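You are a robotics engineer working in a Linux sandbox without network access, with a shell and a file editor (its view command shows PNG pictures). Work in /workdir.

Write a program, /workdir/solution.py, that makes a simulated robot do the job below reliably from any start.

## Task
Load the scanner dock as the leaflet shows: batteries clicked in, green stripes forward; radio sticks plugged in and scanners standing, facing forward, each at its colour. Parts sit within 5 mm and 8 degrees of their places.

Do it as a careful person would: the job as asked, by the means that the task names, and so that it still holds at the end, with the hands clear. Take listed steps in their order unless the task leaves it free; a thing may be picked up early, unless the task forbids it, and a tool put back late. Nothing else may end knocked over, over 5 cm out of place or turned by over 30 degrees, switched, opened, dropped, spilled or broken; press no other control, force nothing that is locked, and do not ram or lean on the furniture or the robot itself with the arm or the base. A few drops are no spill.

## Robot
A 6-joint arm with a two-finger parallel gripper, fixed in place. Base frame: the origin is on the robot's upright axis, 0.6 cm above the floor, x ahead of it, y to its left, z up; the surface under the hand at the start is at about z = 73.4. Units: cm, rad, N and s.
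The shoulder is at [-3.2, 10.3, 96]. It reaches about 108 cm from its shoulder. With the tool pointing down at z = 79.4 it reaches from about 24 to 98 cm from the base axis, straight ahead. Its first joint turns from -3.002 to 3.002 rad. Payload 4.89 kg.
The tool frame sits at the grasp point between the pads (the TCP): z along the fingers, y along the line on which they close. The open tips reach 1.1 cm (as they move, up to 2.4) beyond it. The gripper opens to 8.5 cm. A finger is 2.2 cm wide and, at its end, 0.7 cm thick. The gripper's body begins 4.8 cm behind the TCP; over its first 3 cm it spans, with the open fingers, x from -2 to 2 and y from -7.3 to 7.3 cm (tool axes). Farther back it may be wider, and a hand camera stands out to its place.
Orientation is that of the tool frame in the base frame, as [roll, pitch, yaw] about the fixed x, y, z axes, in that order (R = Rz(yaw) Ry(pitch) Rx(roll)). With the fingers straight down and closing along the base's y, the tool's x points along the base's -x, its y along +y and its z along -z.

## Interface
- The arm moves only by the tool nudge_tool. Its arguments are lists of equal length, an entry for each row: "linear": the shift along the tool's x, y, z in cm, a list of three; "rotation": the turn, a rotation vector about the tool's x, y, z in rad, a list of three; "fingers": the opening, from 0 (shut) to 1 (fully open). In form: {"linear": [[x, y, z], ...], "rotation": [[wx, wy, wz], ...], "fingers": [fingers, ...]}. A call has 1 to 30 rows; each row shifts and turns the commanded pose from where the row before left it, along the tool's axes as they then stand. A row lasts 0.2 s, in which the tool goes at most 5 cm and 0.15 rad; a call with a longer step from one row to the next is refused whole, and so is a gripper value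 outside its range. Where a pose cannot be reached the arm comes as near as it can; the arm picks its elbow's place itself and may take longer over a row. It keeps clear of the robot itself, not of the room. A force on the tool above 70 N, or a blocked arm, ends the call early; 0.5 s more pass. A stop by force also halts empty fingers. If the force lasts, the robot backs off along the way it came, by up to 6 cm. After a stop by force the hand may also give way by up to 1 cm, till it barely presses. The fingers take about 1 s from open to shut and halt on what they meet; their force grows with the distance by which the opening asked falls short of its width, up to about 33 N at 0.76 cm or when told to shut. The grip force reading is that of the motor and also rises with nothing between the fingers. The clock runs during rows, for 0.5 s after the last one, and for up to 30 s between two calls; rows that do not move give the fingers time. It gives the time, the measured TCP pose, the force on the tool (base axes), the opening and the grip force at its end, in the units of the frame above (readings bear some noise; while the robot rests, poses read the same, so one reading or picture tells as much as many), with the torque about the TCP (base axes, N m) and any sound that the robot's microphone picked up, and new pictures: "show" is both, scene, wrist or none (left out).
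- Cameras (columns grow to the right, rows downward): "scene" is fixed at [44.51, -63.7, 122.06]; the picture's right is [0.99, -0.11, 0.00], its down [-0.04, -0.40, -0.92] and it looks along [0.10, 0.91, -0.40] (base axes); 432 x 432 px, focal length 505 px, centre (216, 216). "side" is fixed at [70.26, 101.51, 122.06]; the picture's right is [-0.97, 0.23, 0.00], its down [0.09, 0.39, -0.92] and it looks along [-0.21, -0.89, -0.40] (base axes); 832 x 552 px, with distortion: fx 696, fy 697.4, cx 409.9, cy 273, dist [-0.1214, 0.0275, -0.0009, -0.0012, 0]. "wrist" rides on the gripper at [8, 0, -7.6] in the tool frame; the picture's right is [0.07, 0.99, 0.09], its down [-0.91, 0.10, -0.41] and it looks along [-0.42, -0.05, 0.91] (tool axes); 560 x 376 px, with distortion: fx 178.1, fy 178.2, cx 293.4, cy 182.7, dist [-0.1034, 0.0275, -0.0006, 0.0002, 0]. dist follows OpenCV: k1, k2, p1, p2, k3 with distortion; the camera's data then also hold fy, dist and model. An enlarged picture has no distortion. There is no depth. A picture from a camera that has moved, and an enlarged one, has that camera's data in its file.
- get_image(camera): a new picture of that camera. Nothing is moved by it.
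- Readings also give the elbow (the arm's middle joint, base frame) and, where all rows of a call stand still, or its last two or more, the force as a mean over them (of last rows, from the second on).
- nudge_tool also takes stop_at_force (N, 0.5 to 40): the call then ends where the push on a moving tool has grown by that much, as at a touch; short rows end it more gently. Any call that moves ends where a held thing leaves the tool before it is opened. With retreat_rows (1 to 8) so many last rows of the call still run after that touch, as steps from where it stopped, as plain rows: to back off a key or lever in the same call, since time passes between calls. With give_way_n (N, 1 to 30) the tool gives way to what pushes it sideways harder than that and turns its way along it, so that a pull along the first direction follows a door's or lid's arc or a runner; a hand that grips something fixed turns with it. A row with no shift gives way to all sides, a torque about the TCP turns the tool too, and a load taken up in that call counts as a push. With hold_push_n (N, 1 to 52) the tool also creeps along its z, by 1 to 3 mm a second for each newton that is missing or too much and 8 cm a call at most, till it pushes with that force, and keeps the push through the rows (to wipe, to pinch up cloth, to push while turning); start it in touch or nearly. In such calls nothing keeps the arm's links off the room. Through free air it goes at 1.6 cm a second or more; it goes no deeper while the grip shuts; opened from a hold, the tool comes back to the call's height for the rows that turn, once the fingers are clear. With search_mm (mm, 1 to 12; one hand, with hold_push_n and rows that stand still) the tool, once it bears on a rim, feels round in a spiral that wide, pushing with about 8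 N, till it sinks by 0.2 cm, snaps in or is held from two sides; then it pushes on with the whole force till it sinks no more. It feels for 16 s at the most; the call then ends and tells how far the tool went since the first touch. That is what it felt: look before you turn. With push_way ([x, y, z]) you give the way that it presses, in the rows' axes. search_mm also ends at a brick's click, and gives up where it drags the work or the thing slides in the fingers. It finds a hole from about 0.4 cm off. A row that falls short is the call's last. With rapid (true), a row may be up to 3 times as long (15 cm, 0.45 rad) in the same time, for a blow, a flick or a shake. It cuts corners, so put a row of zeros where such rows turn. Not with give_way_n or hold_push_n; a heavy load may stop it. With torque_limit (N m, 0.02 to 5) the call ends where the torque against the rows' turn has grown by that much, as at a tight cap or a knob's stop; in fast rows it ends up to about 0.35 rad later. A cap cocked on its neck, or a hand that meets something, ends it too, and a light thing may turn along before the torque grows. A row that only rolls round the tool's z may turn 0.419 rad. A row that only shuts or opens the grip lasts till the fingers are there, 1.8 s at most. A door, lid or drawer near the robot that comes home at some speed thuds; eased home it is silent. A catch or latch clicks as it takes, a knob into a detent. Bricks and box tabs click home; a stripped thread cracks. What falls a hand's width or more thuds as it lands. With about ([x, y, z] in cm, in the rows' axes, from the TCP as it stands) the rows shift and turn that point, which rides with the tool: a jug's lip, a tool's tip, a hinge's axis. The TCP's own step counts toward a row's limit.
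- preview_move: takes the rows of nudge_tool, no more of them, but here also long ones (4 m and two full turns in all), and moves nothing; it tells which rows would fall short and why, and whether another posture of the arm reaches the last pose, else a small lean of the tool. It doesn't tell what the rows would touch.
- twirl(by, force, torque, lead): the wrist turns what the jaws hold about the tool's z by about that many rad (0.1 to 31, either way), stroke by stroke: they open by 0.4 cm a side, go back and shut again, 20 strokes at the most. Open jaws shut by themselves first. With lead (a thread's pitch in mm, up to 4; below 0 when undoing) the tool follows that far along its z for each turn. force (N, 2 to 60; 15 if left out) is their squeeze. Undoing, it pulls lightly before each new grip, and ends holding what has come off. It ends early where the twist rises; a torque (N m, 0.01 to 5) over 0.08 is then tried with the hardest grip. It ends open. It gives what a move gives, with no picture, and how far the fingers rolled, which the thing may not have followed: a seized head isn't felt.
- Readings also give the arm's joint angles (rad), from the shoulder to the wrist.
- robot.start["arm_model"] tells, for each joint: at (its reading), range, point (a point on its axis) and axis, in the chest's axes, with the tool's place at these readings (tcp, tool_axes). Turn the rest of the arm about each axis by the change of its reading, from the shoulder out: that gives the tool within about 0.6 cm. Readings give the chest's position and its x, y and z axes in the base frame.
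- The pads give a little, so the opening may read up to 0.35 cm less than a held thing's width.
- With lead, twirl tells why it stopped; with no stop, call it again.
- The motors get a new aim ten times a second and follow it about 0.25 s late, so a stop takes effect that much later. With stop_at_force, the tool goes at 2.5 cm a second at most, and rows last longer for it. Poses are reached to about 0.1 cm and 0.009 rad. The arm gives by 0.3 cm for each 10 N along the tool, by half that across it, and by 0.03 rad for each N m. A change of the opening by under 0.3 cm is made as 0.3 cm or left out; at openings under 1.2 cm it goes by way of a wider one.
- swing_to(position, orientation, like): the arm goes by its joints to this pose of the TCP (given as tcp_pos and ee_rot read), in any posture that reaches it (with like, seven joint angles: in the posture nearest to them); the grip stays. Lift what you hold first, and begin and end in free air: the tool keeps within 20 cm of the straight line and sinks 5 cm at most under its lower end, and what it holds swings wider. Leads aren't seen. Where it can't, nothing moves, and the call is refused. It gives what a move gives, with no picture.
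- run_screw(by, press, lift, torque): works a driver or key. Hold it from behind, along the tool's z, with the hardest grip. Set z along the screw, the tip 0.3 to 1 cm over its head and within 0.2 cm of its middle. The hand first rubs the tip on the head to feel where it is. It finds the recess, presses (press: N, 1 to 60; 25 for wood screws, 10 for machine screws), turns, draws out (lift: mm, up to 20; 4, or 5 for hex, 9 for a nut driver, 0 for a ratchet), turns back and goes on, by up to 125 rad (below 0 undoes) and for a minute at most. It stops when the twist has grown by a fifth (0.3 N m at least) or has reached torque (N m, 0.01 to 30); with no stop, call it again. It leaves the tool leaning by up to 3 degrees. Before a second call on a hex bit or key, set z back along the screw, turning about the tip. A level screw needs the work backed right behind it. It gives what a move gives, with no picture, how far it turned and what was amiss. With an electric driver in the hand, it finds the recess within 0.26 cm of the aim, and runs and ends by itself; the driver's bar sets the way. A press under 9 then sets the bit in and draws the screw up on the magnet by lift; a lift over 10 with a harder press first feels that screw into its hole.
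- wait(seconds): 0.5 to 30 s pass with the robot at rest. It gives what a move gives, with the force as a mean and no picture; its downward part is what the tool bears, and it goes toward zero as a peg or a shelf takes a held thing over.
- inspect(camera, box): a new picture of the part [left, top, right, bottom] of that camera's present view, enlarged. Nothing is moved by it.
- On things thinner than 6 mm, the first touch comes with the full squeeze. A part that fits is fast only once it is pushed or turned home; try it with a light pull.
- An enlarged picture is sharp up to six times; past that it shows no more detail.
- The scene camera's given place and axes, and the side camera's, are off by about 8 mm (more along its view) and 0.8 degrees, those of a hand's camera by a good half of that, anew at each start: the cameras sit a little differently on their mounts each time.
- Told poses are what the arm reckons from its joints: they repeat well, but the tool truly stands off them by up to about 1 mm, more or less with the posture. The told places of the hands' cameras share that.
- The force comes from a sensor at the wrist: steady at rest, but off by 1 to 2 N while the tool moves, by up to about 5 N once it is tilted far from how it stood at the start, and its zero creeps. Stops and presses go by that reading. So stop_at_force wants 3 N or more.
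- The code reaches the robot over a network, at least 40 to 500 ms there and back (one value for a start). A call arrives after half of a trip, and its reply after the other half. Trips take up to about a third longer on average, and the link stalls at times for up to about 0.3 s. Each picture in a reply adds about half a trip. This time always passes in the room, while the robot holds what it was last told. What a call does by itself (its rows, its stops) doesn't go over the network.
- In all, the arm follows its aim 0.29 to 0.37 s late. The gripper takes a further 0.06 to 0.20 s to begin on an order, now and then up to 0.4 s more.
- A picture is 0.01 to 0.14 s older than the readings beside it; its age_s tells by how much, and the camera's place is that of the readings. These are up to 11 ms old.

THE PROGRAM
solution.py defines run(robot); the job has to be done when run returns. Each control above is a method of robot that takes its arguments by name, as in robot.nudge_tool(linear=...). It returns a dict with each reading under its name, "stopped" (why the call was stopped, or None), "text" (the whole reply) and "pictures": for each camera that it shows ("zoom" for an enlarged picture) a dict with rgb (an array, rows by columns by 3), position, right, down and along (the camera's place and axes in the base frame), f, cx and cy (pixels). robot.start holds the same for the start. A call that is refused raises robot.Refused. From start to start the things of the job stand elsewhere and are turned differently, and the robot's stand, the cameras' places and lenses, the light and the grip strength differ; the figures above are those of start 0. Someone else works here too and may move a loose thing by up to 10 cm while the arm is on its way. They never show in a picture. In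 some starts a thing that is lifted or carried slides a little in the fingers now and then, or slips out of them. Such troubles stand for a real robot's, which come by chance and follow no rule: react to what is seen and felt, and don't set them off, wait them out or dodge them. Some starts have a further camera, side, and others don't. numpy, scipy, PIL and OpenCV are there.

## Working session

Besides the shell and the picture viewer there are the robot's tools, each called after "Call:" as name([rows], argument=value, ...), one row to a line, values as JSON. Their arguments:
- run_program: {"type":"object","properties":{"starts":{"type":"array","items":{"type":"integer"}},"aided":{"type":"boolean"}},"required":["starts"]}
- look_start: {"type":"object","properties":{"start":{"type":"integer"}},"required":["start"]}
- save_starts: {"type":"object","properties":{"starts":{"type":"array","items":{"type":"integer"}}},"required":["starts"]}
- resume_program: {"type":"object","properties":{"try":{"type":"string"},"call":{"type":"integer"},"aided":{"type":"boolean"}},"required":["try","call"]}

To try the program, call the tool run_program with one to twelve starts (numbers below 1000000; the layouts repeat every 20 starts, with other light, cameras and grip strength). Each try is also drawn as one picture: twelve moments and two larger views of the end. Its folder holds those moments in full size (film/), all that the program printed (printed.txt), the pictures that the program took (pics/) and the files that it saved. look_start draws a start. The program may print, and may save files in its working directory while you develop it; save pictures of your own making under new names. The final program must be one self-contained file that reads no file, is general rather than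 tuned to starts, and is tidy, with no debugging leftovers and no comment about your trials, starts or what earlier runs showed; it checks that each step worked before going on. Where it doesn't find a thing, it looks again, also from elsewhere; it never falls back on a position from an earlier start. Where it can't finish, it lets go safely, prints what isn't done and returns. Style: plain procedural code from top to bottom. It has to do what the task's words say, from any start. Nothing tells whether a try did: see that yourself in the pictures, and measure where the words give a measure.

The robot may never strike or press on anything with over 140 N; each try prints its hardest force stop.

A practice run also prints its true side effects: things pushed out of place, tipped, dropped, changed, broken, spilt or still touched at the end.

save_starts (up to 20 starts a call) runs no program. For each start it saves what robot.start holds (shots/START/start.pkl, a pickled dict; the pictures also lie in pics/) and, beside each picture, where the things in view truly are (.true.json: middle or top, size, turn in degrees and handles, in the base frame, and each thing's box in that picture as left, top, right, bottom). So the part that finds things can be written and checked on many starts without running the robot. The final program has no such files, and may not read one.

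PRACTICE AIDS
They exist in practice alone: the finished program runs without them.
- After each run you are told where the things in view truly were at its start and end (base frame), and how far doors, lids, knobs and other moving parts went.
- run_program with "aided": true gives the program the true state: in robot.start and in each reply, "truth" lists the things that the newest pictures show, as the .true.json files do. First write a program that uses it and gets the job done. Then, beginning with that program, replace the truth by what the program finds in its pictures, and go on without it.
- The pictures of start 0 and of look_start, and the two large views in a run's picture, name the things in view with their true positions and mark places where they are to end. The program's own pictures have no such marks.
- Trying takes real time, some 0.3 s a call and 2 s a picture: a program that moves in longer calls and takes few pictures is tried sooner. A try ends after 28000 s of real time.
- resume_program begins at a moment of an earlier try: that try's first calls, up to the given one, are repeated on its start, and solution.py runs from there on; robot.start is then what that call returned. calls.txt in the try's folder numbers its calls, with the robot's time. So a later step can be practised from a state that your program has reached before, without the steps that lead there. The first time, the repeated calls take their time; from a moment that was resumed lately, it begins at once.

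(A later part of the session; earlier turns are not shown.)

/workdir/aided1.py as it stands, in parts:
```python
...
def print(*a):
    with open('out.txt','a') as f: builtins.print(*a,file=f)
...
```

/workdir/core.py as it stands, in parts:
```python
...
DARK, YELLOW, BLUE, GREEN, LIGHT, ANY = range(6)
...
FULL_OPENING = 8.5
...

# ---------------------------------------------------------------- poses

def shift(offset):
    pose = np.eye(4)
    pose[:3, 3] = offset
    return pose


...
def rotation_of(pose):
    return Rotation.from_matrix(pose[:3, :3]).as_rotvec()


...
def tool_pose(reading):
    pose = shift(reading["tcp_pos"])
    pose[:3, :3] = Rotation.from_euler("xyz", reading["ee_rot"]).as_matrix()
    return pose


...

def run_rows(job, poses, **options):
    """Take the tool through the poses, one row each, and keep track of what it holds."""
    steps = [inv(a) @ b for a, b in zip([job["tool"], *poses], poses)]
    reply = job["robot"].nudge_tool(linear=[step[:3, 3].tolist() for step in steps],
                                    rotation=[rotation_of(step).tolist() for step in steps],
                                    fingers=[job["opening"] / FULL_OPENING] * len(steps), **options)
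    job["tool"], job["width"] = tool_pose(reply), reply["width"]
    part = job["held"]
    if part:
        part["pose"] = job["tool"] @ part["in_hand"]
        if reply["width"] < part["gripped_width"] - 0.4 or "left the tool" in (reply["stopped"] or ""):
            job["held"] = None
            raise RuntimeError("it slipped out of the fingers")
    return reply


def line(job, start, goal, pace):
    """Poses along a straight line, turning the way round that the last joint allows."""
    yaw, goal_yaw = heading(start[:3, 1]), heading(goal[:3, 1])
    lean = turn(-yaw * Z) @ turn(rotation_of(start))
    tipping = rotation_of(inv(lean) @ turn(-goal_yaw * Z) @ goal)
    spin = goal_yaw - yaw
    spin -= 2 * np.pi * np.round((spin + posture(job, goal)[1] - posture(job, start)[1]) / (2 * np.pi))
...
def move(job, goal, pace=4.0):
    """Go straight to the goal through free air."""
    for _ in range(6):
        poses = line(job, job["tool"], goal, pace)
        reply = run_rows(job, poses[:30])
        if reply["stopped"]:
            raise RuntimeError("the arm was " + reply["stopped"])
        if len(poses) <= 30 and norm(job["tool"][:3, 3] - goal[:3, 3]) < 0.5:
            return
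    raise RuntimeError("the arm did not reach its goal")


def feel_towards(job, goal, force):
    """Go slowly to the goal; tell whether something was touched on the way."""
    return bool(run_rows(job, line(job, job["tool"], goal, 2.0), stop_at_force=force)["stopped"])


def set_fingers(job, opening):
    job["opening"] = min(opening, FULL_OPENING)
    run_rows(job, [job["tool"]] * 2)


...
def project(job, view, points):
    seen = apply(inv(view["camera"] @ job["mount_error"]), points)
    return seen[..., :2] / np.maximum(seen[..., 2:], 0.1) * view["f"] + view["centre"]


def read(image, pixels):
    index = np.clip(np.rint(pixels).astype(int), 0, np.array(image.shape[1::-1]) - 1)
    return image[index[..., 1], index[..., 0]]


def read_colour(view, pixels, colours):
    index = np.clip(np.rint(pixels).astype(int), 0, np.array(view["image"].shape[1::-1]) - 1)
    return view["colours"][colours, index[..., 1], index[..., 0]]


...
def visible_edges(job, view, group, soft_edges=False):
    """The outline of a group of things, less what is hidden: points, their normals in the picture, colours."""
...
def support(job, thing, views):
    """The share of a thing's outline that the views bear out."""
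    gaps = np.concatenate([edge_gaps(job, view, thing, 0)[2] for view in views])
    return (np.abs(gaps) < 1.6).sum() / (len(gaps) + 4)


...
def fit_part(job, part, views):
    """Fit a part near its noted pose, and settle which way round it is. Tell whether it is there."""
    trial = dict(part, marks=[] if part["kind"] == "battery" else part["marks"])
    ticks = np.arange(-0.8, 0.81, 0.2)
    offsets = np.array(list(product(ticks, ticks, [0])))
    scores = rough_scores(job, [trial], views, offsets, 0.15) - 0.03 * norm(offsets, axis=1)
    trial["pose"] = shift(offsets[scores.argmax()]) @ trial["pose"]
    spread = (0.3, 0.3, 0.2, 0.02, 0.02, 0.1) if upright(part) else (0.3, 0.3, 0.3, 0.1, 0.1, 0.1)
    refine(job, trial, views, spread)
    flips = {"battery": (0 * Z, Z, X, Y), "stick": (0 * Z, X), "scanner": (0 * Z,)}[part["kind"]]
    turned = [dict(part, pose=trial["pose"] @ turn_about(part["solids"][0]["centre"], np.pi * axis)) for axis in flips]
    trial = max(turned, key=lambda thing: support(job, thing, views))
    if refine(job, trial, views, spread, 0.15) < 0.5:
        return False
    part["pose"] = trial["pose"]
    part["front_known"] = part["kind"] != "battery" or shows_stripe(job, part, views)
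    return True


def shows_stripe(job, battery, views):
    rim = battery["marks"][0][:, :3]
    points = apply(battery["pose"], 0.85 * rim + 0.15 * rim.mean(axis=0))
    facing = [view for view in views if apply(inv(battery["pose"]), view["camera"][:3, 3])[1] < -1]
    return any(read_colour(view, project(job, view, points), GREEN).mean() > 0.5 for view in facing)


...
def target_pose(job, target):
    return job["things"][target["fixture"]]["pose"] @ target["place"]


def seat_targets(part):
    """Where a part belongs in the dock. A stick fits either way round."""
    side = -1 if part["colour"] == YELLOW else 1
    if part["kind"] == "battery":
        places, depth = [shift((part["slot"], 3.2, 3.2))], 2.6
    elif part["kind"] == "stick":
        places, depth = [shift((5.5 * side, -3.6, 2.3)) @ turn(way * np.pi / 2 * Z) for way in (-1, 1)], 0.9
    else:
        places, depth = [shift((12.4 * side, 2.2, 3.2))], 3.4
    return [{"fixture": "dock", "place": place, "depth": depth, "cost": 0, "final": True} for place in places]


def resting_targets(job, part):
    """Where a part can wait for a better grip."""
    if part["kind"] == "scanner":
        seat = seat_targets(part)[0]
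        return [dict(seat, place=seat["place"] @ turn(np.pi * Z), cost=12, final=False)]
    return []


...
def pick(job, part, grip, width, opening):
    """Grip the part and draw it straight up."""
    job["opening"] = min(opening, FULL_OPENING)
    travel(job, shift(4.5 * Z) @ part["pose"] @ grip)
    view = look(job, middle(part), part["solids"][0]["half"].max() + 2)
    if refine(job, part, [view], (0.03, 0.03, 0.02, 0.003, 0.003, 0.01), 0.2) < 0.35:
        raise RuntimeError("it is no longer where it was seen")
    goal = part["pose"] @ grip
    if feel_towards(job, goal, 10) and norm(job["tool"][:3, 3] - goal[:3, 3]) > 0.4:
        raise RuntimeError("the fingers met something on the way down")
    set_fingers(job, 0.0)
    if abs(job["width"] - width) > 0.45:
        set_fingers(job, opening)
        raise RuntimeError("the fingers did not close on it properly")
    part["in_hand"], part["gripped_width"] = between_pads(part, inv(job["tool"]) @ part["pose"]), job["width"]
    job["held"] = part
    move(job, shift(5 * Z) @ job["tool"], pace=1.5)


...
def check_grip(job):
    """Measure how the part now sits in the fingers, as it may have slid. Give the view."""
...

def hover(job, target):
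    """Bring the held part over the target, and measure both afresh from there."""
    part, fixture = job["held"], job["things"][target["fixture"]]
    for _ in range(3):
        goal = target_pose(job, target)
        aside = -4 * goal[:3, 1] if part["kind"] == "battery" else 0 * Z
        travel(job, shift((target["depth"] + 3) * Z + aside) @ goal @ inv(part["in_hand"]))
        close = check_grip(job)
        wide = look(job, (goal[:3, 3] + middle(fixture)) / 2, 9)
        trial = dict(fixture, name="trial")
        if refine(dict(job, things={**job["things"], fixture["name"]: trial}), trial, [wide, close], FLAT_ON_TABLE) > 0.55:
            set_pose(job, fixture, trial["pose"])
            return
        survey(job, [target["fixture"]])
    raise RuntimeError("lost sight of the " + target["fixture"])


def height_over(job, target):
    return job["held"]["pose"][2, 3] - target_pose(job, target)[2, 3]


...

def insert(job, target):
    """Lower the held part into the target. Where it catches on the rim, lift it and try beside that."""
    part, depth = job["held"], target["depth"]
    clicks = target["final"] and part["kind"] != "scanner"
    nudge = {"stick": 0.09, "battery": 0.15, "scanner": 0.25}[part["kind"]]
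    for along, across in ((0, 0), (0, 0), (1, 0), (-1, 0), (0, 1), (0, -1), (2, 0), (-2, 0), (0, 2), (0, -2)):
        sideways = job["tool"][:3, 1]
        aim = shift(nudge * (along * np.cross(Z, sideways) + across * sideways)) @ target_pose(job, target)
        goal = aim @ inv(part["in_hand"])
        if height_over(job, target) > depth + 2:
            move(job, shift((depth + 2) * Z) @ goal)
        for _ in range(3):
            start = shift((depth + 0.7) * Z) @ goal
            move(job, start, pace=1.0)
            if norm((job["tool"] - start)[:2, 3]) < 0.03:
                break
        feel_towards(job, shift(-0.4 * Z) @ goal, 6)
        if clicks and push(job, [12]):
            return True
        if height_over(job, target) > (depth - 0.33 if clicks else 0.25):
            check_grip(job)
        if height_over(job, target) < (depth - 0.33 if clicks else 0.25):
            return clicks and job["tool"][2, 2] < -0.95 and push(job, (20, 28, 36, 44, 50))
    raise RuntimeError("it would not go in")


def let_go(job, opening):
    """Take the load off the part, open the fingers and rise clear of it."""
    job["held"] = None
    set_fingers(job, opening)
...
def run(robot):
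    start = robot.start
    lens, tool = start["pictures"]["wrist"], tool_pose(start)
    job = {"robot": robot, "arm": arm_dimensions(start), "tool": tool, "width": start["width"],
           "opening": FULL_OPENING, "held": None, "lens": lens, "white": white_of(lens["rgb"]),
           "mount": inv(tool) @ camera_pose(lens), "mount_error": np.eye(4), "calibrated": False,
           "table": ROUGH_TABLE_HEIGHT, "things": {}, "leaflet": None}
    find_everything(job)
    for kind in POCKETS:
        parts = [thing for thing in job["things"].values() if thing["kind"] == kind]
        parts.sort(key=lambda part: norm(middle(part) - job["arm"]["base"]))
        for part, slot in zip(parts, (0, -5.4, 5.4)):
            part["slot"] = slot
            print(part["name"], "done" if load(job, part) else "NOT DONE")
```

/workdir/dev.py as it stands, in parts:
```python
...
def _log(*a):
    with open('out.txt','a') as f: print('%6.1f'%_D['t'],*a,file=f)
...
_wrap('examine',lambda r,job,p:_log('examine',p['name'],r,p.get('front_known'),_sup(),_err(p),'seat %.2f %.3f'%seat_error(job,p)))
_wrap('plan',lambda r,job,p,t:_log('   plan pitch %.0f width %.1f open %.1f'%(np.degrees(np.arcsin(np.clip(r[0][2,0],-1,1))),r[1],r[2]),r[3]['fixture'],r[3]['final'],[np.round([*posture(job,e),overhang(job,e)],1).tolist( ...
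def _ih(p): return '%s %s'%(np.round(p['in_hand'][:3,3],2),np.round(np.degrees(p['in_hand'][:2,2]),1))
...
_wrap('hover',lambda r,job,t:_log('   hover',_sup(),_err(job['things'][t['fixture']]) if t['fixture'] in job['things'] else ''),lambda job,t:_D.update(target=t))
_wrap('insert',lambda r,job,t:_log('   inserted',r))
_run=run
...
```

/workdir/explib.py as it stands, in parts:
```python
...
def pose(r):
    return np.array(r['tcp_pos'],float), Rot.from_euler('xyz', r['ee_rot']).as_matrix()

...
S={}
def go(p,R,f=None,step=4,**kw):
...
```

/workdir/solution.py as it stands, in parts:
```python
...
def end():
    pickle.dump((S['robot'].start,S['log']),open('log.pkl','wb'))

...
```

```bash
cd /workdir && cp explib.py solution.py && cat >> solution.py <<'EOF'

def run(robot):
    S['robot']=robot; S['r']=robot.start; S['f']=0.0
    p0,R=pose(robot.start); f=open('out.txt','w')
    import io,contextlib
    def tip(r):
        p,Q=pose(r); return np.round((p+Q[:,2]*4.8-p0-R[:,2]*4.8)@R,2)
    def ex(r): return [l for l in r['text'].split('\n') if not l.startswith(('t:','tcp_pos','ee_rot','ft_force','mean force','wrist_torque','width','grip_force','joint','elbow','chest'))]
    for dx,dy,search in [(-.4,0,0),(0,0,0),(-.4,0,0),(.1,0,0),(.15,0,0),(.15,.15,0),(.18,0,0),(-.08,0,0),(-.12,0,0),(-.12,-.15,0),(-.4,0,0),(-.2,0,1),(.25,0,1),(-.3,.1,1),(.3,-.2,1),(0,.35,1),(-.4,0,0),(0,0,0)]:
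        p=p0+dx*R[:,0]+dy*R[:,1]
        with contextlib.redirect_stdout(io.StringIO()):
            q=pose(S['r'])[0]; go(np.array([q[0],q[1],p0[2]]),R,step=0.3)
            go(p,R)
            r=go(p-[0,0,1.3],R,stop_at_force=4,step=0.15)
        print(dx,dy,search,'touch',tip(r),np.round(np.array(r['ft_force'])@R,1),bool(r['stopped']),r['width'],file=f)
        for F in ([20] if search else [8,16,24,32,40]):
            r2=S['r']=robot.nudge_tool(linear=[[0,0,0]]*4,rotation=[[0,0,0]]*4,fingers=[0]*4,hold_push_n=F,**(dict(search_mm=4) if search else {}))
            print('    ',F,tip(r2),np.round(np.array(r2['ft_force'])@R,1),np.round(np.array(r2['wrist_torque'])@R,2),ex(r2),file=f)
            if r2.get('heard') or (F>=16 and tip(r2)[2]<0.8): break
EOF
```

```text
(no output)
```

Call:
resume_program(try="008_start3", call=233)

```text
start 3: the program ran to its end; ended at 680 s after 90 calls; force stops 0; side effects: wj stick yellow is still touched; picture: runs/010_start3/film.png
truly, at the start (base frame, cm): scanner dock middle [69.3, 12.9, 77.7], turned -78.0 degrees; yellow stocktake scanner middle [72.3, 38.6, 82.9], turned -97.0 degrees; blue stocktake scanner middle [73.5, 48.1, 82.9], turned -97.0 degrees; scanner battery middle [71.5, -12.1, 78.3], turned 101.0 degrees; scanner battery middle [72.2, -17.4, 78.3], turned -83.0 degrees; scanner battery middle [72.9, -22.8, 78.3], turned 97.0 degrees; yellow radio stick middle [66.7, -21.7, 77.4], turned 97.0 degrees; blue radio stick middle [65.8, -14.7, 77.4], turned 97.0 degrees; battery holder middle [69.2, -17.8, 75.7], turned -83.0 degrees
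truly, at the end (base frame, cm): scanner dock middle [69.1, 12.8, 77.7], turned -77.0 degrees; yellow stocktake scanner middle [72.3, 38.6, 82.9], turned -97.0 degrees; blue stocktake scanner middle [73.5, 48.1, 82.9], turned -97.0 degrees; scanner battery middle [71.4, -12.1, 78.3], turned 100.0 degrees; scanner battery middle [71.0, 18.8, 80.9], turned -77.0 degrees; scanner battery middle [72.8, -22.8, 78.3], turned 97.0 degrees; yellow radio stick middle [64.7, 17.4, 80.0], turned -168.0 degrees; blue radio stick middle [66.8, 6.6, 79.2], turned -167.0 degrees; scanner holder middle [74.9, 43.1, 76.1], turned -97.0 degrees; scanner dock leaflet middle [93.1, 1.9, 87.7], turned -89.0 degrees; battery holder middle [69.1, -17.8, 75.7], turned -83.0 degrees
```

```bash
cd /workdir && cat runs/010_start3/out.txt
```

```text
-0.4 0 0 touch [-0.39 -0.03  0.68] [-0.   0.2  0.4] True 1.07
     8 [-0.4  -0.03  0.68] [ 2.4  0.4 -8.3] [-0.    0.1   0.01] []
     16 [-0.4  -0.03  0.68] [  4.8   0.3 -17.3] [-0.06  0.22 -0.  ] []
0 0 0 touch [-0.05  0.03  0.83] [ 0.1  0.  -0.8] True 1.07
     8 [-0.03  0.04  0.9 ] [ 2.   0.1 -7.5] [-0.07  0.11 -0.  ] []
     16 [-0.04  0.05  1.09] [  3.9   0.7 -12.5] [-0.    0.11 -0.01] []
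     24 [-0.03  0.02  1.6 ] [  5.6   0.5 -20.3] [-0.09  0.36 -0.01] ['heard: snap']
-0.4 0 0 touch [-0.45  0.    0.7 ] [ 0.6 -0.3  0.3] True 1.07
     8 [-0.46 -0.    0.7 ] [ 3.2  0.1 -8.7] [-0.03  0.   -0.  ] []
     16 [-0.46 -0.    0.7 ] [  5.7   0.4 -17.7] [-0.05  0.11 -0.  ] []
0.1 0 0 touch [0.1  0.05 0.77] [-0.1  0.5  0.8] True 1.07
     8 [0.04 0.02 0.94] [ 0.   2.8 -6.3] [-0.05 -0.05 -0.01] []
     16 [0.02 0.03 1.13] [  1.6   1.5 -14.3] [-0.07 -0.11 -0.01] []
     24 [-0.    0.05  1.61] [  1.9   1.8 -22.3] [-0.01  0.19 -0.01] ['heard: snap']
0.15 0 0 touch [ 0.08 -0.    0.82] [-0.4  0.3  0.2] True 1.07
     8 [ 0.1  -0.02  0.97] [ 1.4  0.5 -7.6] [ 0.    0.13 -0.  ] []
     16 [ 0.1  -0.05  1.13] [  4.    1.  -14.6] [ 0.05  0.18 -0.02] []
     24 [ 0.09 -0.02  1.63] [  5.7  -0.4 -22.2] [-0.02  0.01 -0.  ] ['heard: snap']
0.15 0.15 0 touch [ 0.17 -0.01  0.77] [ 0.1 -2.9 -0.3] True 1.07
     8 [ 0.13 -0.02  0.95] [ 0.3 -2.9 -6.9] [ 0.22  0.12 -0.01] []
     16 [0.09 0.01 1.17] [  3.   -2.9 -14.1] [ 0.16  0.2  -0.02] []
     24 [0.09 0.   1.61] [  7.   -2.9 -22.9] [ 0.1   0.11 -0.01] ['heard: snap']
0.18 0 0 touch [ 0.19 -0.01  0.85] [ 0.2 -0.4  0.2] True 1.07
     8 [ 0.13 -0.01  0.99] [ 2.1 -0.  -7.8] [-0.05 -0.03 -0.02] []
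     16 [ 0.1  -0.02  1.16] [  1.    1.2 -14.9] [-0.02 -0.09 -0.01] []
     24 [ 0.11 -0.01  1.63] [  1.9   1.4 -22.8] [0.01 0.01 0.  ] ['heard: snap']
-0.08 0 0 touch [-0.11 -0.06  0.74] [ 0.1 -0.1  0. ] True 1.07
     8 [-0.11 -0.06  0.74] [ 2.6  0.1 -8.7] [-0.05  0.04 -0.01] []
     16 [-0.12 -0.06  0.74] [  4.4   0.2 -15.7] [-0.05  0.11 -0.01] []
-0.12 0 0 touch [-0.16 -0.04  0.72] [ 0.2 -0.3 -0.1] True 1.07
     8 [-0.17 -0.04  0.72] [ 2.7  0.1 -9.1] [-0.03  0.03 -0.  ] []
     16 [-0.18 -0.05  0.72] [  5.1   0.3 -17.7] [-0.03  0.08 -0.01] []
-0.12 -0.15 0 touch [-0.2  -0.12  0.73] [ 0.1 -0.2  0.2] True 1.07
     8 [-0.22 -0.12  0.73] [ 2.5  0.3 -8.7] [-0.    0.01 -0.  ] []
     16 [-0.25 -0.13  0.73] [  4.    0.6 -15.4] [-0.    0.07 -0.01] []
-0.4 0 0 touch [-0.43  0.01  0.73] [ 0.9 -0.5  0. ] True 1.07
     8 [-0.43 -0.    0.73] [ 3.3 -0.2 -8.9] [-0.11 -0.11 -0.01] []
     16 [-0.44 -0.01  0.73] [  3.6   1.5 -15.3] [-0.17 -0.08 -0.  ] []
-0.2 0 1 touch [-0.27 -0.05  0.71] [ 0.2  0.2 -0.8] True 1.07
     20 [ 0.26 -0.08  1.65] [ 0.1 -0.3 -1.3] [-0.03 -0.02 -0.01] ['the tool went since the first touch: [-0.5, -0.14, -0.89]', 'heard: snap', 'stopped in row 4: it sank and bears again, or is held from two sides; the commanded pose is now the measured one']
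0.25 0 1 touch [ 0.21 -0.07  0.88] [-0.3  0.3 -0.5] True 1.07
     20 [ 0.26 -0.08  1.64] [ 0.7 -0.1 -1.6] [-0.04 -0.16  0.01] ['the tool went since the first touch: [-0.03, -0.01, -0.67]', 'heard: snap', 'stopped in row 4: it sank and bears again, or is held from two sides; the commanded pose is now the measured one']
-0.3 0.1 1 touch [-0.36  0.15  0.73] [ 0.6 -0.4  0.2] True 1.07
     20 [-0.44  0.16  0.73] [ 2.1 -0.3 -9.3] [-0.04  0.16 -0.  ] ['the tool went since the first touch: [0.04, 0.03, 0.0]']
0.3 -0.2 1 touch [ 0.29 -0.09  0.77] [ 0.3  2.6 -0. ] True 1.07
     20 [ 0.27 -0.08  1.17] [-1.8  5.2 -5.6] [-0.26 -0.09  0.01] ['the tool went since the first touch: [0.2, 0.16, -0.21]']
0 0.35 1 touch [0.01 0.3  0.75] [ 0.3 -0.4 -0.2] True 1.07
     20 [ 0.25 -0.09  1.63] [ 0.2 -0.3 -0.4] [-0.03 -0.08  0.01] ['the tool went since the first touch: [-0.2, -0.38, -0.9]', 'heard: snap', 'stopped in row 4: it sank and bears again, or is held from two sides; the commanded pose is now the measured one']
-0.4 0 0 touch [-0.45 -0.05  0.74] [1.  0.4 0.2] True 1.07
     8 [-0.47 -0.04  0.73] [ 3.6 -0.  -8.9] [-0.04 -0.02 -0.01] []
     16 [-0.5  -0.01  0.76] [  5.1  -0.  -15.9] [-0.05  0.03 -0.02] []
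0 0 0 touch [-0.09 -0.06  0.75] [ 0.8 -0.2 -0.4] True 1.07
     8 [-0.08 -0.05  0.75] [ 2.8 -0.2 -7.1] [-0.07 -0.06 -0.01] []
     16 [-0.08 -0.05  0.75] [  5.2   0.2 -15.9] [-0.06  0.04 -0.01] []
```

```bash
cd /workdir && cp explib.py solution.py && cat >> solution.py <<'EOF'

def run(robot):
    p0,R=pose(robot.start); f=open('out.txt','w')
    def show(tag,r):
        p,Q=pose(r); print(tag,np.round((p-p0)@R,2),np.round(Rot.from_matrix(R.T@Q).as_rotvec(),3),r['stopped'],file=f)
    def n(l,k=1,**kw): return robot.nudge_tool(linear=[l]*k,rotation=[[0,0,0]]*k,fingers=[0]*k,**kw)
    for i in range(4): show('zero',n([0,0,0]))
    for i in range(12):
        show('up',n([0,0,-1])); show('down',n([0,0,1]))
    for i in range(8):
        show('small',n([0,0,-0.05]))
    for i in range(8):
        show('mid',n([0,0,-0.25]))
EOF
```

```text
(no output)
```

Call:
resume_program(try="008_start3", call=233)

```text
start 3: the program ran to its end; ended at 504 s after 44 calls; force stops 0; side effects: wj stick yellow is still touched; picture: runs/011_start3/film.png
truly, at the start (base frame, cm): scanner dock middle [69.3, 12.9, 77.7], turned -78.0 degrees; yellow stocktake scanner middle [72.3, 38.6, 82.9], turned -97.0 degrees; blue stocktake scanner middle [73.5, 48.1, 82.9], turned -97.0 degrees; scanner battery middle [71.5, -12.1, 78.3], turned 101.0 degrees; scanner battery middle [72.2, -17.4, 78.3], turned -83.0 degrees; scanner battery middle [72.9, -22.8, 78.3], turned 97.0 degrees; yellow radio stick middle [66.7, -21.7, 77.4], turned 97.0 degrees; blue radio stick middle [65.8, -14.7, 77.4], turned 97.0 degrees; battery holder middle [69.2, -17.8, 75.7], turned -83.0 degrees
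truly, at the end (base frame, cm): scanner dock middle [69.3, 12.9, 77.7], turned -78.0 degrees; yellow stocktake scanner middle [72.3, 38.6, 82.9], turned -97.0 degrees; blue stocktake scanner middle [73.5, 48.1, 82.9], turned -97.0 degrees; scanner battery middle [71.4, -12.1, 78.3], turned 100.0 degrees; scanner battery middle [71.3, 18.9, 80.9], turned -78.0 degrees; scanner battery middle [72.8, -22.8, 78.3], turned 97.0 degrees; yellow radio stick middle [64.7, 17.5, 83.1], turned -168.0 degrees; blue radio stick middle [66.9, 6.8, 79.2], turned -168.0 degrees; scanner holder middle [74.9, 43.1, 76.1], turned -97.0 degrees; scanner dock leaflet middle [93.1, 1.9, 87.7], turned -89.0 degrees; battery holder middle [69.1, -17.8, 75.7], turned -83.0 degrees
```

```bash
cd /workdir && cat runs/011_start3/out.txt
```

```text
zero [ 0.   -0.   -0.01] [0. 0. 0.] None
zero [ 0.   -0.   -0.01] [0. 0. 0.] None
zero [ 0.   -0.   -0.01] [0. 0. 0.] None
zero [ 0.   -0.   -0.01] [0. 0. 0.] None
up [ 0.04  0.01 -0.99] [0. 0. 0.] None
down [-0.    0.01 -0.05] [0. 0. 0.] None
up [ 0.03 -0.01 -1.01] [0. 0. 0.] None
down [-0.02 -0.02  0.04] [0. 0. 0.] None
up [-0.05  0.05 -1.03] [0. 0. 0.] None
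down [-0.08  0.03 -0.02] [0. 0. 0.] None
up [-0.05  0.06 -0.97] [0. 0. 0.] None
down [-0.06  0.03 -0.02] [0. 0. 0.] None
up [-0.04  0.02 -1.  ] [0. 0. 0.] None
down [-0.03  0.04 -0.02] [0. 0. 0.] None
up [-0.01  0.03 -1.  ] [0. 0. 0.] None
down [ 0.    0.04 -0.02] [0. 0. 0.] None
up [-0.03 -0.01 -1.01] [0. 0. 0.] None
down [-0.02  0.03  0.04] [0. 0. 0.] None
up [ 0.01  0.04 -1.01] [0. 0. 0.] None
down [-0.01  0.01  0.02] [0. 0. 0.] None
up [-0.01  0.02 -1.  ] [0. 0. 0.] None
down [-0.03  0.04  0.01] [0. 0. 0.] None
up [ 0.    0.01 -1.01] [0. 0. 0.] None
down [0.01 0.03 0.03] [0. 0. 0.] None
up [-0.04 -0.03 -0.99] [0. 0. 0.] None
down [-0.    0.01  0.01] [0. 0. 0.] None
up [ 0.01  0.02 -0.99] [0. 0. 0.] None
down [-0.01  0.01 -0.02] [0. 0. 0.] None
small [-0.    0.01 -0.02] [0. 0. 0.] None
small [ 0.02  0.   -0.12] [0. 0. 0.] None
small [ 0.02  0.   -0.12] [0. 0. 0.] None
small [ 0.02  0.03 -0.23] [0. 0. 0.] None
small [ 0.02  0.03 -0.23] [0. 0. 0.] None
small [ 0.02  0.   -0.32] [0. 0. 0.] None
small [ 0.02  0.   -0.32] [0. 0. 0.] None
small [ 0.    0.01 -0.42] [0. 0. 0.] None
mid [ 0.04  0.01 -0.61] [0. 0. 0.] None
mid [-0.05 -0.05 -0.9 ] [0. 0. 0.] None
mid [-0.04 -0.   -1.16] [0. 0. 0.] None
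mid [-0.05 -0.03 -1.38] [0. 0. 0.] None
mid [-0.02 -0.03 -1.64] [0. 0. 0.] None
mid [-0.02 -0.02 -1.85] [0. 0. 0.] None
mid [-0.03 -0.02 -2.15] [0. 0. 0.] None
mid [-0.01 -0.02 -2.36] [0. 0. 0.] None
```

```bash
cd /workdir && ls runs; cat aided1.py | sed -n '/^def insert/,/^def run/p' | head -70; grep -L nothing runs/00[4-7]*/out.txt 2>/dev/null | head -30
```

```text
002_start3
003_start3
004_start3
005_start3
006_start0
006_start1
006_start2
006_start4
006_start5
006_start9
007_start10
007_start11
007_start12
007_start13
007_start14
007_start16
007_start17
007_start18
007_start19
007_start6
007_start7
007_start8
008_start3
009_start3
010_start3
011_start3
runs/006_start0/out.txt
runs/006_start1/out.txt
runs/006_start2/out.txt
runs/006_start4/out.txt
runs/006_start5/out.txt
runs/006_start9/out.txt
runs/007_start10/out.txt
runs/007_start11/out.txt
runs/007_start12/out.txt
runs/007_start13/out.txt
runs/007_start14/out.txt
runs/007_start16/out.txt
runs/007_start17/out.txt
runs/007_start18/out.txt
runs/007_start19/out.txt
runs/007_start6/out.txt
runs/007_start7/out.txt
runs/007_start8/out.txt
```

```bash
cd /workdir && wc -l runs/006_start*/out.txt | tail -7; for f in runs/00[67]*/out.txt; do echo $f $(grep -c snap $f); done | awk '$2<5'; 
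```

```text
   51 runs/006_start0/out.txt
   49 runs/006_start1/out.txt
   51 runs/006_start2/out.txt
   45 runs/006_start4/out.txt
   55 runs/006_start5/out.txt
   49 runs/006_start9/out.txt
  300 total
runs/006_start4/out.txt 4
runs/006_start5/out.txt 4
runs/007_start18/out.txt 4
runs/007_start19/out.txt 4
```

```bash
cd /workdir && cut -c1-190 runs/007_start19/out.txt | sed -n 18,48p; echo; cut -c1-190 runs/006_start5/out.txt | sed -n 22,44p
```

```text
   held [-0.   -0.04 -0.03] 0 2.0
   ! 89.6 [75.37, -27.18, 83.88] [0.8, -0.5, -1.4] 2.0 | ['TOUCH']
   touch [-0.04 -0.05  0.71] [0.8, -0.5, -1.4]
   ! 91.4 [75.39, -27.18, 83.28] [-2.0, 0.5, 7.1] 2.0 | ['heard: snap']
   push 15 [-0.02 -0.05  0.11] [-2.0, 0.5, 7.1]
   END [ 0.02 -0.04  0.1 ] 1
yellow radio stick tilt 0
   held [-0.04 -0.02  0.09] 0 1.08
   ! 123.0 [62.87, -24.23, 81.65] [0.9, -0.3, 0.7] 1.08 | ['TOUCH']
   touch [-0.01 -0.01  0.76] [0.9, -0.3, 0.7]
   push 15 [ 0.02 -0.    0.7 ] [-3.4, 1.2, 16.9]
   push 25 [ 0.02 -0.01  0.7 ] [-3.9, 2.6, 23.2]
   push 35 [ 0.06 -0.01  0.68] [-5.4, 4.3, 34.2]
   END [ 2.03  1.96 -0.55] 90
blue radio stick tilt 0
   held [ 0.01  0.04 -0.03] 0 1.08
   ! 163.2 [70.64, -32.04, 81.27] [0.2, -0.7, -1.7] 1.08 | ['TOUCH']
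   touch [-0.02  0.02  0.5 ] [0.2, -0.7, -1.7]
   ! 165.0 [70.66, -32.01, 80.75] [-2.3, 1.1, 9.2] 1.08 | ['heard: snap']
   push 15 [-0.    0.05 -0.02] [-2.3, 1.1, 9.2]
   END [-0.04  0.03  0.05] 0
blue stocktake scanner tilt 0
   held [-0.04  0.01 -0.05] 0 5.4
   touch [-0.04  0.05 -0.04] [1.7, -0.2, 3.7]
   END [-0.05 -0.02 -0.05] 0
yellow stocktake scanner tilt -0.2
   held [-0.05  0.08 -0.17] 0 5.4
   ! 231.1 [60.76, -16.7, 93.85] [0.0, -0.8, -1.7] 5.4 | ['TOUCH']
   touch [0.05 0.07 2.72] [0.0, -0.8, -1.7]
   END [-0.12 -0.15 -0.05] 3

   ! 103.4 [62.57, 30.05, 83.59] [-8.4, -3.2, 23.2] 2.0 | ['heard: snap']
   push 25 [-0.06 -0.03  0.04] [-8.4, -3.2, 23.2]
   END [-0.02  0.05  0.  ] 0
yellow radio stick tilt 0
   held [ 0.06 -0.03  0.  ] 0 1.07
   ! 136.3 [57.1, 41.64, 81.86] [1.4, 0.1, -2.2] 1.07 | ['TOUCH']
   touch [-0.04  0.    0.66] [1.4, 0.1, -2.2]
   ! 154.0 [57.26, 41.6, 81.74] [-16.5, 3.5, 10.7] 1.07 | ['the tool went since the first touch: [0.13, -0.04, -0.09]']
   search [ 0.12 -0.04  0.54] [-16.5, 3.5, 10.7]
   push 15 [ 0.15 -0.05  0.54] [-16.9, 3.4, 15.1]
   push 25 [ 0.31 -0.07  0.4 ] [-13.4, 2.5, 22.8]
   push 35 [ 0.43 -0.06  0.19] [-14.1, 0.4, 33.4]
   END [0.2  0.   0.35] 7
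blue radio stick tilt 0
   held [-0.04 -0.   -0.02] 1 1.07
   ! 190.6 [55.9, 30.7, 82.11] [-0.5, 0.5, 1.7] 1.07 | ['TOUCH']
   touch [0.   0.02 0.93] [-0.5, 0.5, 1.7]
   ! 204.3 [55.75, 31.09, 81.65] [-0.3, 0.6, 0.7] 1.07 | ['the tool went since the first touch: [-0.18, 0.4, -0.5]', 'stopped in row 3: it sank and bears again, or is held from two sides; th
   search [-0.15  0.41  0.47] [-0.3, 0.6, 0.7]
   push 15 [-0.13  0.41  0.48] [-5.4, -0.2, 15.5]
   push 25 [-0.14  0.43  0.47] [-6.0, -1.7, 24.2]
   ! 209.9 [55.81, 31.04, 81.23] [-5.7, -1.1, 33.5] 1.07 | ['heard: snap']
   push 35 [-0.09  0.36  0.05] [-5.7, -1.1, 33.5]
```

```bash
cd /workdir
python - <<'EOF'
import re
s=open('core.py').read()
def rep(a,b):
    global s
    assert s.count(a)==1,(s.count(a),a)
    s=s.replace(a,b)
def func(name,new):
    global s
    m=re.search(r'^def %s\(.*?(?=\n\n\n|\Z)'%name,s,re.S|re.M); assert m,name
    s=s[:m.start()]+new.strip('\n')+s[m.end():]
func('run_rows','''
def run_rows(job, poses, **options):
    """Take the tool through the poses, one row each, and keep track of what it holds.

    Rows count from the pose last commanded, the aim, about which the measured pose scatters a little.
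    """
    steps = [inv(a) @ b for a, b in zip([job["aim"], *poses], poses)]
    reply = job["robot"].nudge_tool(linear=[step[:3, 3].round(6).tolist() for step in steps],
                                    rotation=[rotation_of(step).round(6).tolist() for step in steps],
                                    fingers=[job["opening"] / FULL_OPENING] * len(steps), **options)
    job["tool"], job["width"] = tool_pose(reply), reply["width"]
    miss = (poses[-1] - job["tool"])[:3, 3]
    job["aim"] = job["tool"] if reply["stopped"] or norm(miss) > 0.15 else shift(0.6 * miss) @ job["tool"]
    part = job["held"]
    if part:
        part["pose"] = job["tool"] @ part["in_hand"]
        part["clicked"] |= any(sound in str(reply.get("heard")) for sound in ("snap", "click"))
        if reply["width"] < part["gripped_width"] - 0.4 or "left the tool" in (reply["stopped"] or ""):
            job["held"] = None
            raise RuntimeError("it slipped out of the fingers")
    return reply
''')
rep('run_rows(job, [job["tool"]] * 2)','run_rows(job, [job["aim"]] * 2)')
func('feel_towards','''
def feel_towards(job, goal, force, pace=0.5):
    """Go slowly to the goal; tell whether something was touched on the way."""
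    pace = max(pace, norm((goal - job["tool"])[:3, 3]) / 29)
    return bool(run_rows(job, line(job, job["aim"], goal, pace), stop_at_force=force)["stopped"])
''')
rep('poses = line(job, job["tool"], goal, pace)','poses = line(job, job["aim"], goal, pace)')
rep('''    trial = max(turned, key=lambda thing: support(job, thing, views))
''','''    evidence = stripe_share if part["kind"] == "battery" else support
    trial = max(turned, key=lambda thing: evidence(job, thing, views) + 0.1 * (thing is turned[0]))
''')
rep('shows_stripe(job, part, views)','stripe_share(job, part, views) > 0.4')
func('shows_stripe','''
def stripe_share(job, battery, views):
    """How much of a battery's stripe shows green in the best of the views."""
    shares = []
    for view in views:
        points, normals, colours = visible_edges(job, view, [battery])
        pixels = (project(job, view, points) - 3 * normals)[colours == GREEN]
        shares.append(read_colour(view, pixels, GREEN).sum() / len(battery["marks"][0]))
    return max(shares)
''')
func('push','''
def press_home(job, target):
    """Press the held part down, harder step by step while it yields, until it clicks."""
    part = job["held"]
    for force in (9, 18, 27, 36, 44, 52):
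        before = height_over(job, target)
        if part["clicked"] or before < -0.3:
            return
        run_rows(job, [job["aim"]] * 4, hold_push_n=force, push_way=(-job["tool"][2, :3]).tolist())
        if force > 9 and height_over(job, target) > max(before - 0.04, target["depth"] - 0.3):
            return
''')
func('insert','''
def insert(job, target):
    """Lower the held part into the target. Where it catches on the rim, lift it and try beside that."""
    part, depth = job["held"], target["depth"]
    nudge = {"stick": 0.14, "battery": 0.2, "scanner": 0.25}[part["kind"]]
    for count, (along, across) in enumerate(SEARCH_PATTERN):
        if count % 3 == 0:
            hover(job, target)
        sideways = job["tool"][:3, 1]
        aim = shift(nudge * (along * np.cross(Z, sideways) + across * sideways)) @ target_pose(job, target)
        goal = aim @ inv(part["in_hand"])
        if count % 3 == 0:
            move(job, shift((depth + 2) * Z) @ goal)
        move(job, shift((depth + 0.5) * Z) @ goal, pace=1.0)
        part["clicked"] = False
        feel_towards(job, shift(-0.4 * Z) @ goal, 5, pace=0.2)
        if target["clicks"]:
            press_home(job, target)
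        if part["clicked"] or not target["clicks"] and height_over(job, target) < 0.25:
            return
        noted = part["in_hand"]
        check_grip(job)
        if height_over(job, target) < 0.25:
            return
        if norm((part["in_hand"] - noted)[:3, 3]) < 0.3:
            part["in_hand"] = noted
        move(job, shift((depth + 0.6 - height_over(job, target)) * Z) @ job["tool"], pace=0.5)
    raise RuntimeError("it would not go in")
''')
rep('''

# ---------------------------------------------------------------- poses
''','''SEARCH_PATTERN = [(0, 0), (1, 0), (-1, 0), (0, 0), (2, 0), (-2, 0), (0, 0), (0, 2), (0, -2), (0, 0), (3, 0), (-3, 0)]


# ---------------------------------------------------------------- poses
''')
rep('''    return [{"fixture": "dock", "place": place, "depth": depth, "cost": 0, "final": True} for place in places]''',
'''    return [{"fixture": "dock", "place": place, "depth": depth, "cost": 0, "clicks": part["kind"] != "scanner"}
            for place in places]''')
rep('cost=12, final=False)','cost=12)')
rep('''    job["held"] = part
''','''    job["held"], part["clicked"] = part, False
''')
rep('''                hover(job, target)
                part["clicked"] = insert(job, target)
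''','''                insert(job, target)
''')
rep('"tool": tool, "width": start["width"],','"tool": tool, "aim": tool, "width": start["width"],')
open('core.py','w').write(s)
d=open('dev.py').read()
d=d.replace("r[3]['final']","r[3]['cost']").replace("_log('   inserted',r)","_log('   inserted',job['held']['clicked'],'h=%.2f'%height_over(job,t))")
open('dev.py','w').write(d)
open('ed.py','w').write('''import re
s=open('core.py').read()
def rep(a,b,n=1):
    global s
    assert s.count(a)==n,(s.count(a),a)
    s=s.replace(a,b)
def func(name,new):
    global s
    m=re.search(r'^def %s\\(.*?(?=\\n\\n\\n|\\n?\\Z)'%name,s,re.S|re.M); assert m,name
    s=s[:m.start()]+new.strip('\\n')+s[m.end():] if new else s[:m.start()]+s[m.end()+3:]
def save(): open('core.py','w').write(s)
''')
EOF
cat core.py dev.py > solution.py; python -c "import solution"
```

```text
(no output)
```

Call:
run_program(starts=[4,6,15,9], aided=true)

```text
start 4: the program ran to its end; ended at 438 s after 284 calls; force stops 0; side effects: none; picture: runs/012_start4/film.png
truly, at the start (base frame, cm): scanner dock middle [70.2, -30.0, 78.1], turned -140.0 degrees; yellow stocktake scanner middle [89.4, -11.3, 83.4], turned -92.0 degrees; blue stocktake scanner middle [89.8, -1.7, 83.4], turned -92.0 degrees; scanner battery middle [54.0, -51.3, 78.7], turned 42.0 degrees; scanner battery middle [50.0, -54.9, 78.7], turned -138.0 degrees; scanner battery middle [46.0, -58.5, 78.7], turned 42.0 degrees; yellow radio stick middle [48.6, -48.1, 77.9], turned 43.0 degrees; blue radio stick middle [43.4, -52.8, 77.9], turned 43.0 degrees; scanner holder middle [91.6, -6.5, 76.5], turned -92.0 degrees
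truly, at the end (base frame, cm): scanner dock middle [70.2, -30.0, 78.1], turned -140.0 degrees; yellow stocktake scanner middle [79.6, -22.1, 86.0], turned -140.0 degrees; blue stocktake scanner middle [89.0, -1.3, 83.7], turned -93.0 degrees; scanner battery middle [72.2, -32.5, 81.4], turned -139.0 degrees; scanner battery middle [76.4, -29.0, 81.3], turned -140.0 degrees; scanner battery middle [68.1, -36.0, 81.4], turned -140.0 degrees; yellow radio stick middle [72.0, -23.6, 79.6], turned 130.0 degrees; blue radio stick middle [63.7, -30.9, 79.6], turned 131.0 degrees; scanner dock leaflet middle [84.8, -48.8, 88.1], turned -134.0 degrees; scanner holder middle [91.6, -6.5, 76.5], turned -92.0 degrees
battery 1 done
battery 2 done
battery 3 done
yellow stick done
blue stick done
blue scanner: it slipped out of the fingers
blue scanner: could not find it
blue scanner: could not find it
blue scanner: could not find it
blue scanner: could not find it
blue scanner: could not find it
blue scanner NOT DONE
yellow scanner done

start 6: the program ran to its end; ended at 489 s after 317 calls; force stops 0; side effects: none; picture: runs/012_start6/film.png
truly, at the start (base frame, cm): scanner dock middle [65.0, -35.5, 76.6], turned 34.0 degrees; yellow stocktake scanner middle [84.2, -21.2, 81.8], turned -114.0 degrees; blue stocktake scanner middle [88.1, -12.4, 81.8], turned -114.0 degrees; scanner battery middle [47.5, -57.8, 77.2], turned 49.0 degrees; scanner battery middle [44.0, -61.8, 77.2], turned -131.0 degrees; scanner battery middle [40.4, -65.9, 77.2], turned 49.0 degrees; yellow radio stick middle [37.2, -60.5, 76.3], turned 49.0 degrees; blue radio stick middle [41.8, -55.2, 76.3], turned 49.0 degrees; battery holder middle [41.7, -59.9,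 74.6], turned -131.0 degrees
truly, at the end (base frame, cm): scanner dock middle [65.0, -35.5, 76.6], turned 34.0 degrees; yellow stocktake scanner middle [84.2, -21.2, 81.8], turned -114.0 degrees; blue stocktake scanner middle [88.1, -12.4, 81.8], turned -114.0 degrees; scanner battery middle [63.2, -32.9, 79.8], turned 34.0 degrees; scanner battery middle [58.7, -36.0, 79.8], turned 34.0 degrees; scanner battery middle [67.6, -29.8, 79.8], turned 34.0 degrees; yellow radio stick middle [62.5, -41.6, 78.0], turned 124.0 degrees; blue radio stick middle [71.6, -35.4, 78.0], turned 124.0 degrees; scanner holder middle [88.0, -17.7, 75.0], turned -114.0 degrees; scanner dock leaflet middle [83.2, -53.9, 86.5], turned -135.0 degrees
battery 1 done
battery 2 done
battery 3 done
blue stick done
yellow stick done
yellow scanner: could not find it
yellow scanner: could not find it
yellow scanner: could not find it
yellow scanner: could not find it
yellow scanner: could not find it
yellow scanner: could not find it
yellow scanner NOT DONE
blue scanner: could not find it
blue scanner: could not find it
blue scanner: could not find it
blue scanner: could not find it
blue scanner: could not find it
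blue scanner: could not find it
blue scanner NOT DONE

start 15: the program ran to its end; ended at 764 s after 465 calls; force stops 0; side effects: none; picture: runs/012_start15/film.png
truly, at the start (base frame, cm): scanner dock middle [77.1, -25.7, 76.7], turned 76.0 degrees; yellow stocktake scanner middle [100.6, -1.8, 82.0], turned -118.0 degrees; blue stocktake scanner middle [96.1, -10.3, 82.0], turned -119.0 degrees; scanner battery middle [66.3, -49.2, 77.3], turned 38.0 degrees; scanner battery middle [62.0, -52.5, 77.3], turned -142.0 degrees; scanner battery middle [57.7, -55.8, 77.3], turned -144.0 degrees; yellow radio stick middle [61.1, -45.6, 76.5], turned 38.0 degrees; blue radio stick middle [55.6, -49.9, 76.5], turned 38.0 degrees; battery holder middle [60.2, -50.2, 74.7], turned -142.0 degrees
truly, at the end (base frame, cm): scanner dock middle [77.1, -25.7, 76.7], turned 76.0 degrees; yellow stocktake scanner middle [74.0, -37.8, 84.6], turned 76.0 degrees; blue stocktake scanner middle [76.2, -12.6, 84.6], turned -104.0 degrees; scanner battery middle [66.3, -49.3, 77.3], turned 38.0 degrees; scanner battery middle [72.7, -30.2, 79.9], turned 75.0 degrees; scanner battery middle [74.0, -24.9, 79.9], turned 76.0 degrees; yellow radio stick middle [79.3, -32.0, 78.2], turned -15.0 degrees; blue radio stick middle [82.0, -21.3, 78.2], turned 166.0 degrees; battery holder middle [60.2, -50.3, 74.7], turned -142.0 degrees; scanner dock leaflet middle [98.5, -44.8, 86.7], turned -128.0 degrees
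battery 3 done
battery 2 done
battery 1: could not find it
battery 1: could not find it
battery 1: could not find it
battery 1: could not find it
battery 1: could not find it
battery 1: could not find it
battery 1 NOT DONE
blue stick done
yellow stick done
blue scanner NOT DONE
yellow scanner done

start 9: the program ran to its end; ended at 349 s after 227 calls; force stops 0; side effects: none; picture: runs/012_start9/film.png
truly, at the start (base frame, cm): scanner dock middle [76.1, -34.5, 76.5], turned -125.0 degrees; yellow stocktake scanner middle [100.5, -6.7, 81.8], turned -145.0 degrees; blue stocktake scanner middle [92.6, -12.3, 81.8], turned -145.0 degrees; scanner battery middle [59.6, -52.9, 77.1], turned 56.0 degrees; scanner battery middle [56.6, -57.4, 77.1], turned -124.0 degrees; scanner battery middle [53.5, -61.8, 77.1], turned 56.0 degrees; yellow radio stick middle [49.6, -56.9, 76.3], turned 59.0 degrees; blue radio stick middle [53.6, -51.1, 76.3], turned -121.0 degrees
truly, at the end (base frame, cm): scanner dock middle [76.1, -34.5, 76.5], turned -125.0 degrees; yellow stocktake scanner middle [83.0, -24.3, 84.4], turned -125.0 degrees; blue stocktake scanner middle [69.1, -44.7, 84.4], turned -125.0 degrees; scanner battery middle [78.7, -36.4, 79.7], turned -125.0 degrees; scanner battery middle [81.8, -31.9, 79.7], turned -125.0 degrees; scanner battery middle [75.6, -40.8, 79.7], turned -125.0 degrees; yellow radio stick middle [76.3, -28.0, 78.0], turned 145.0 degrees; blue radio stick middle [70.0, -37.0, 78.0], turned -35.0 degrees; scanner dock leaflet middle [95.1, -50.0, 86.5], turned -141.0 degrees; scanner holder middle [97.7, -11.2, 74.9], turned -145.0 degrees
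battery 1 done
battery 2 done
battery 3 done
blue stick done
yellow stick done
blue scanner done
yellow scanner done
```

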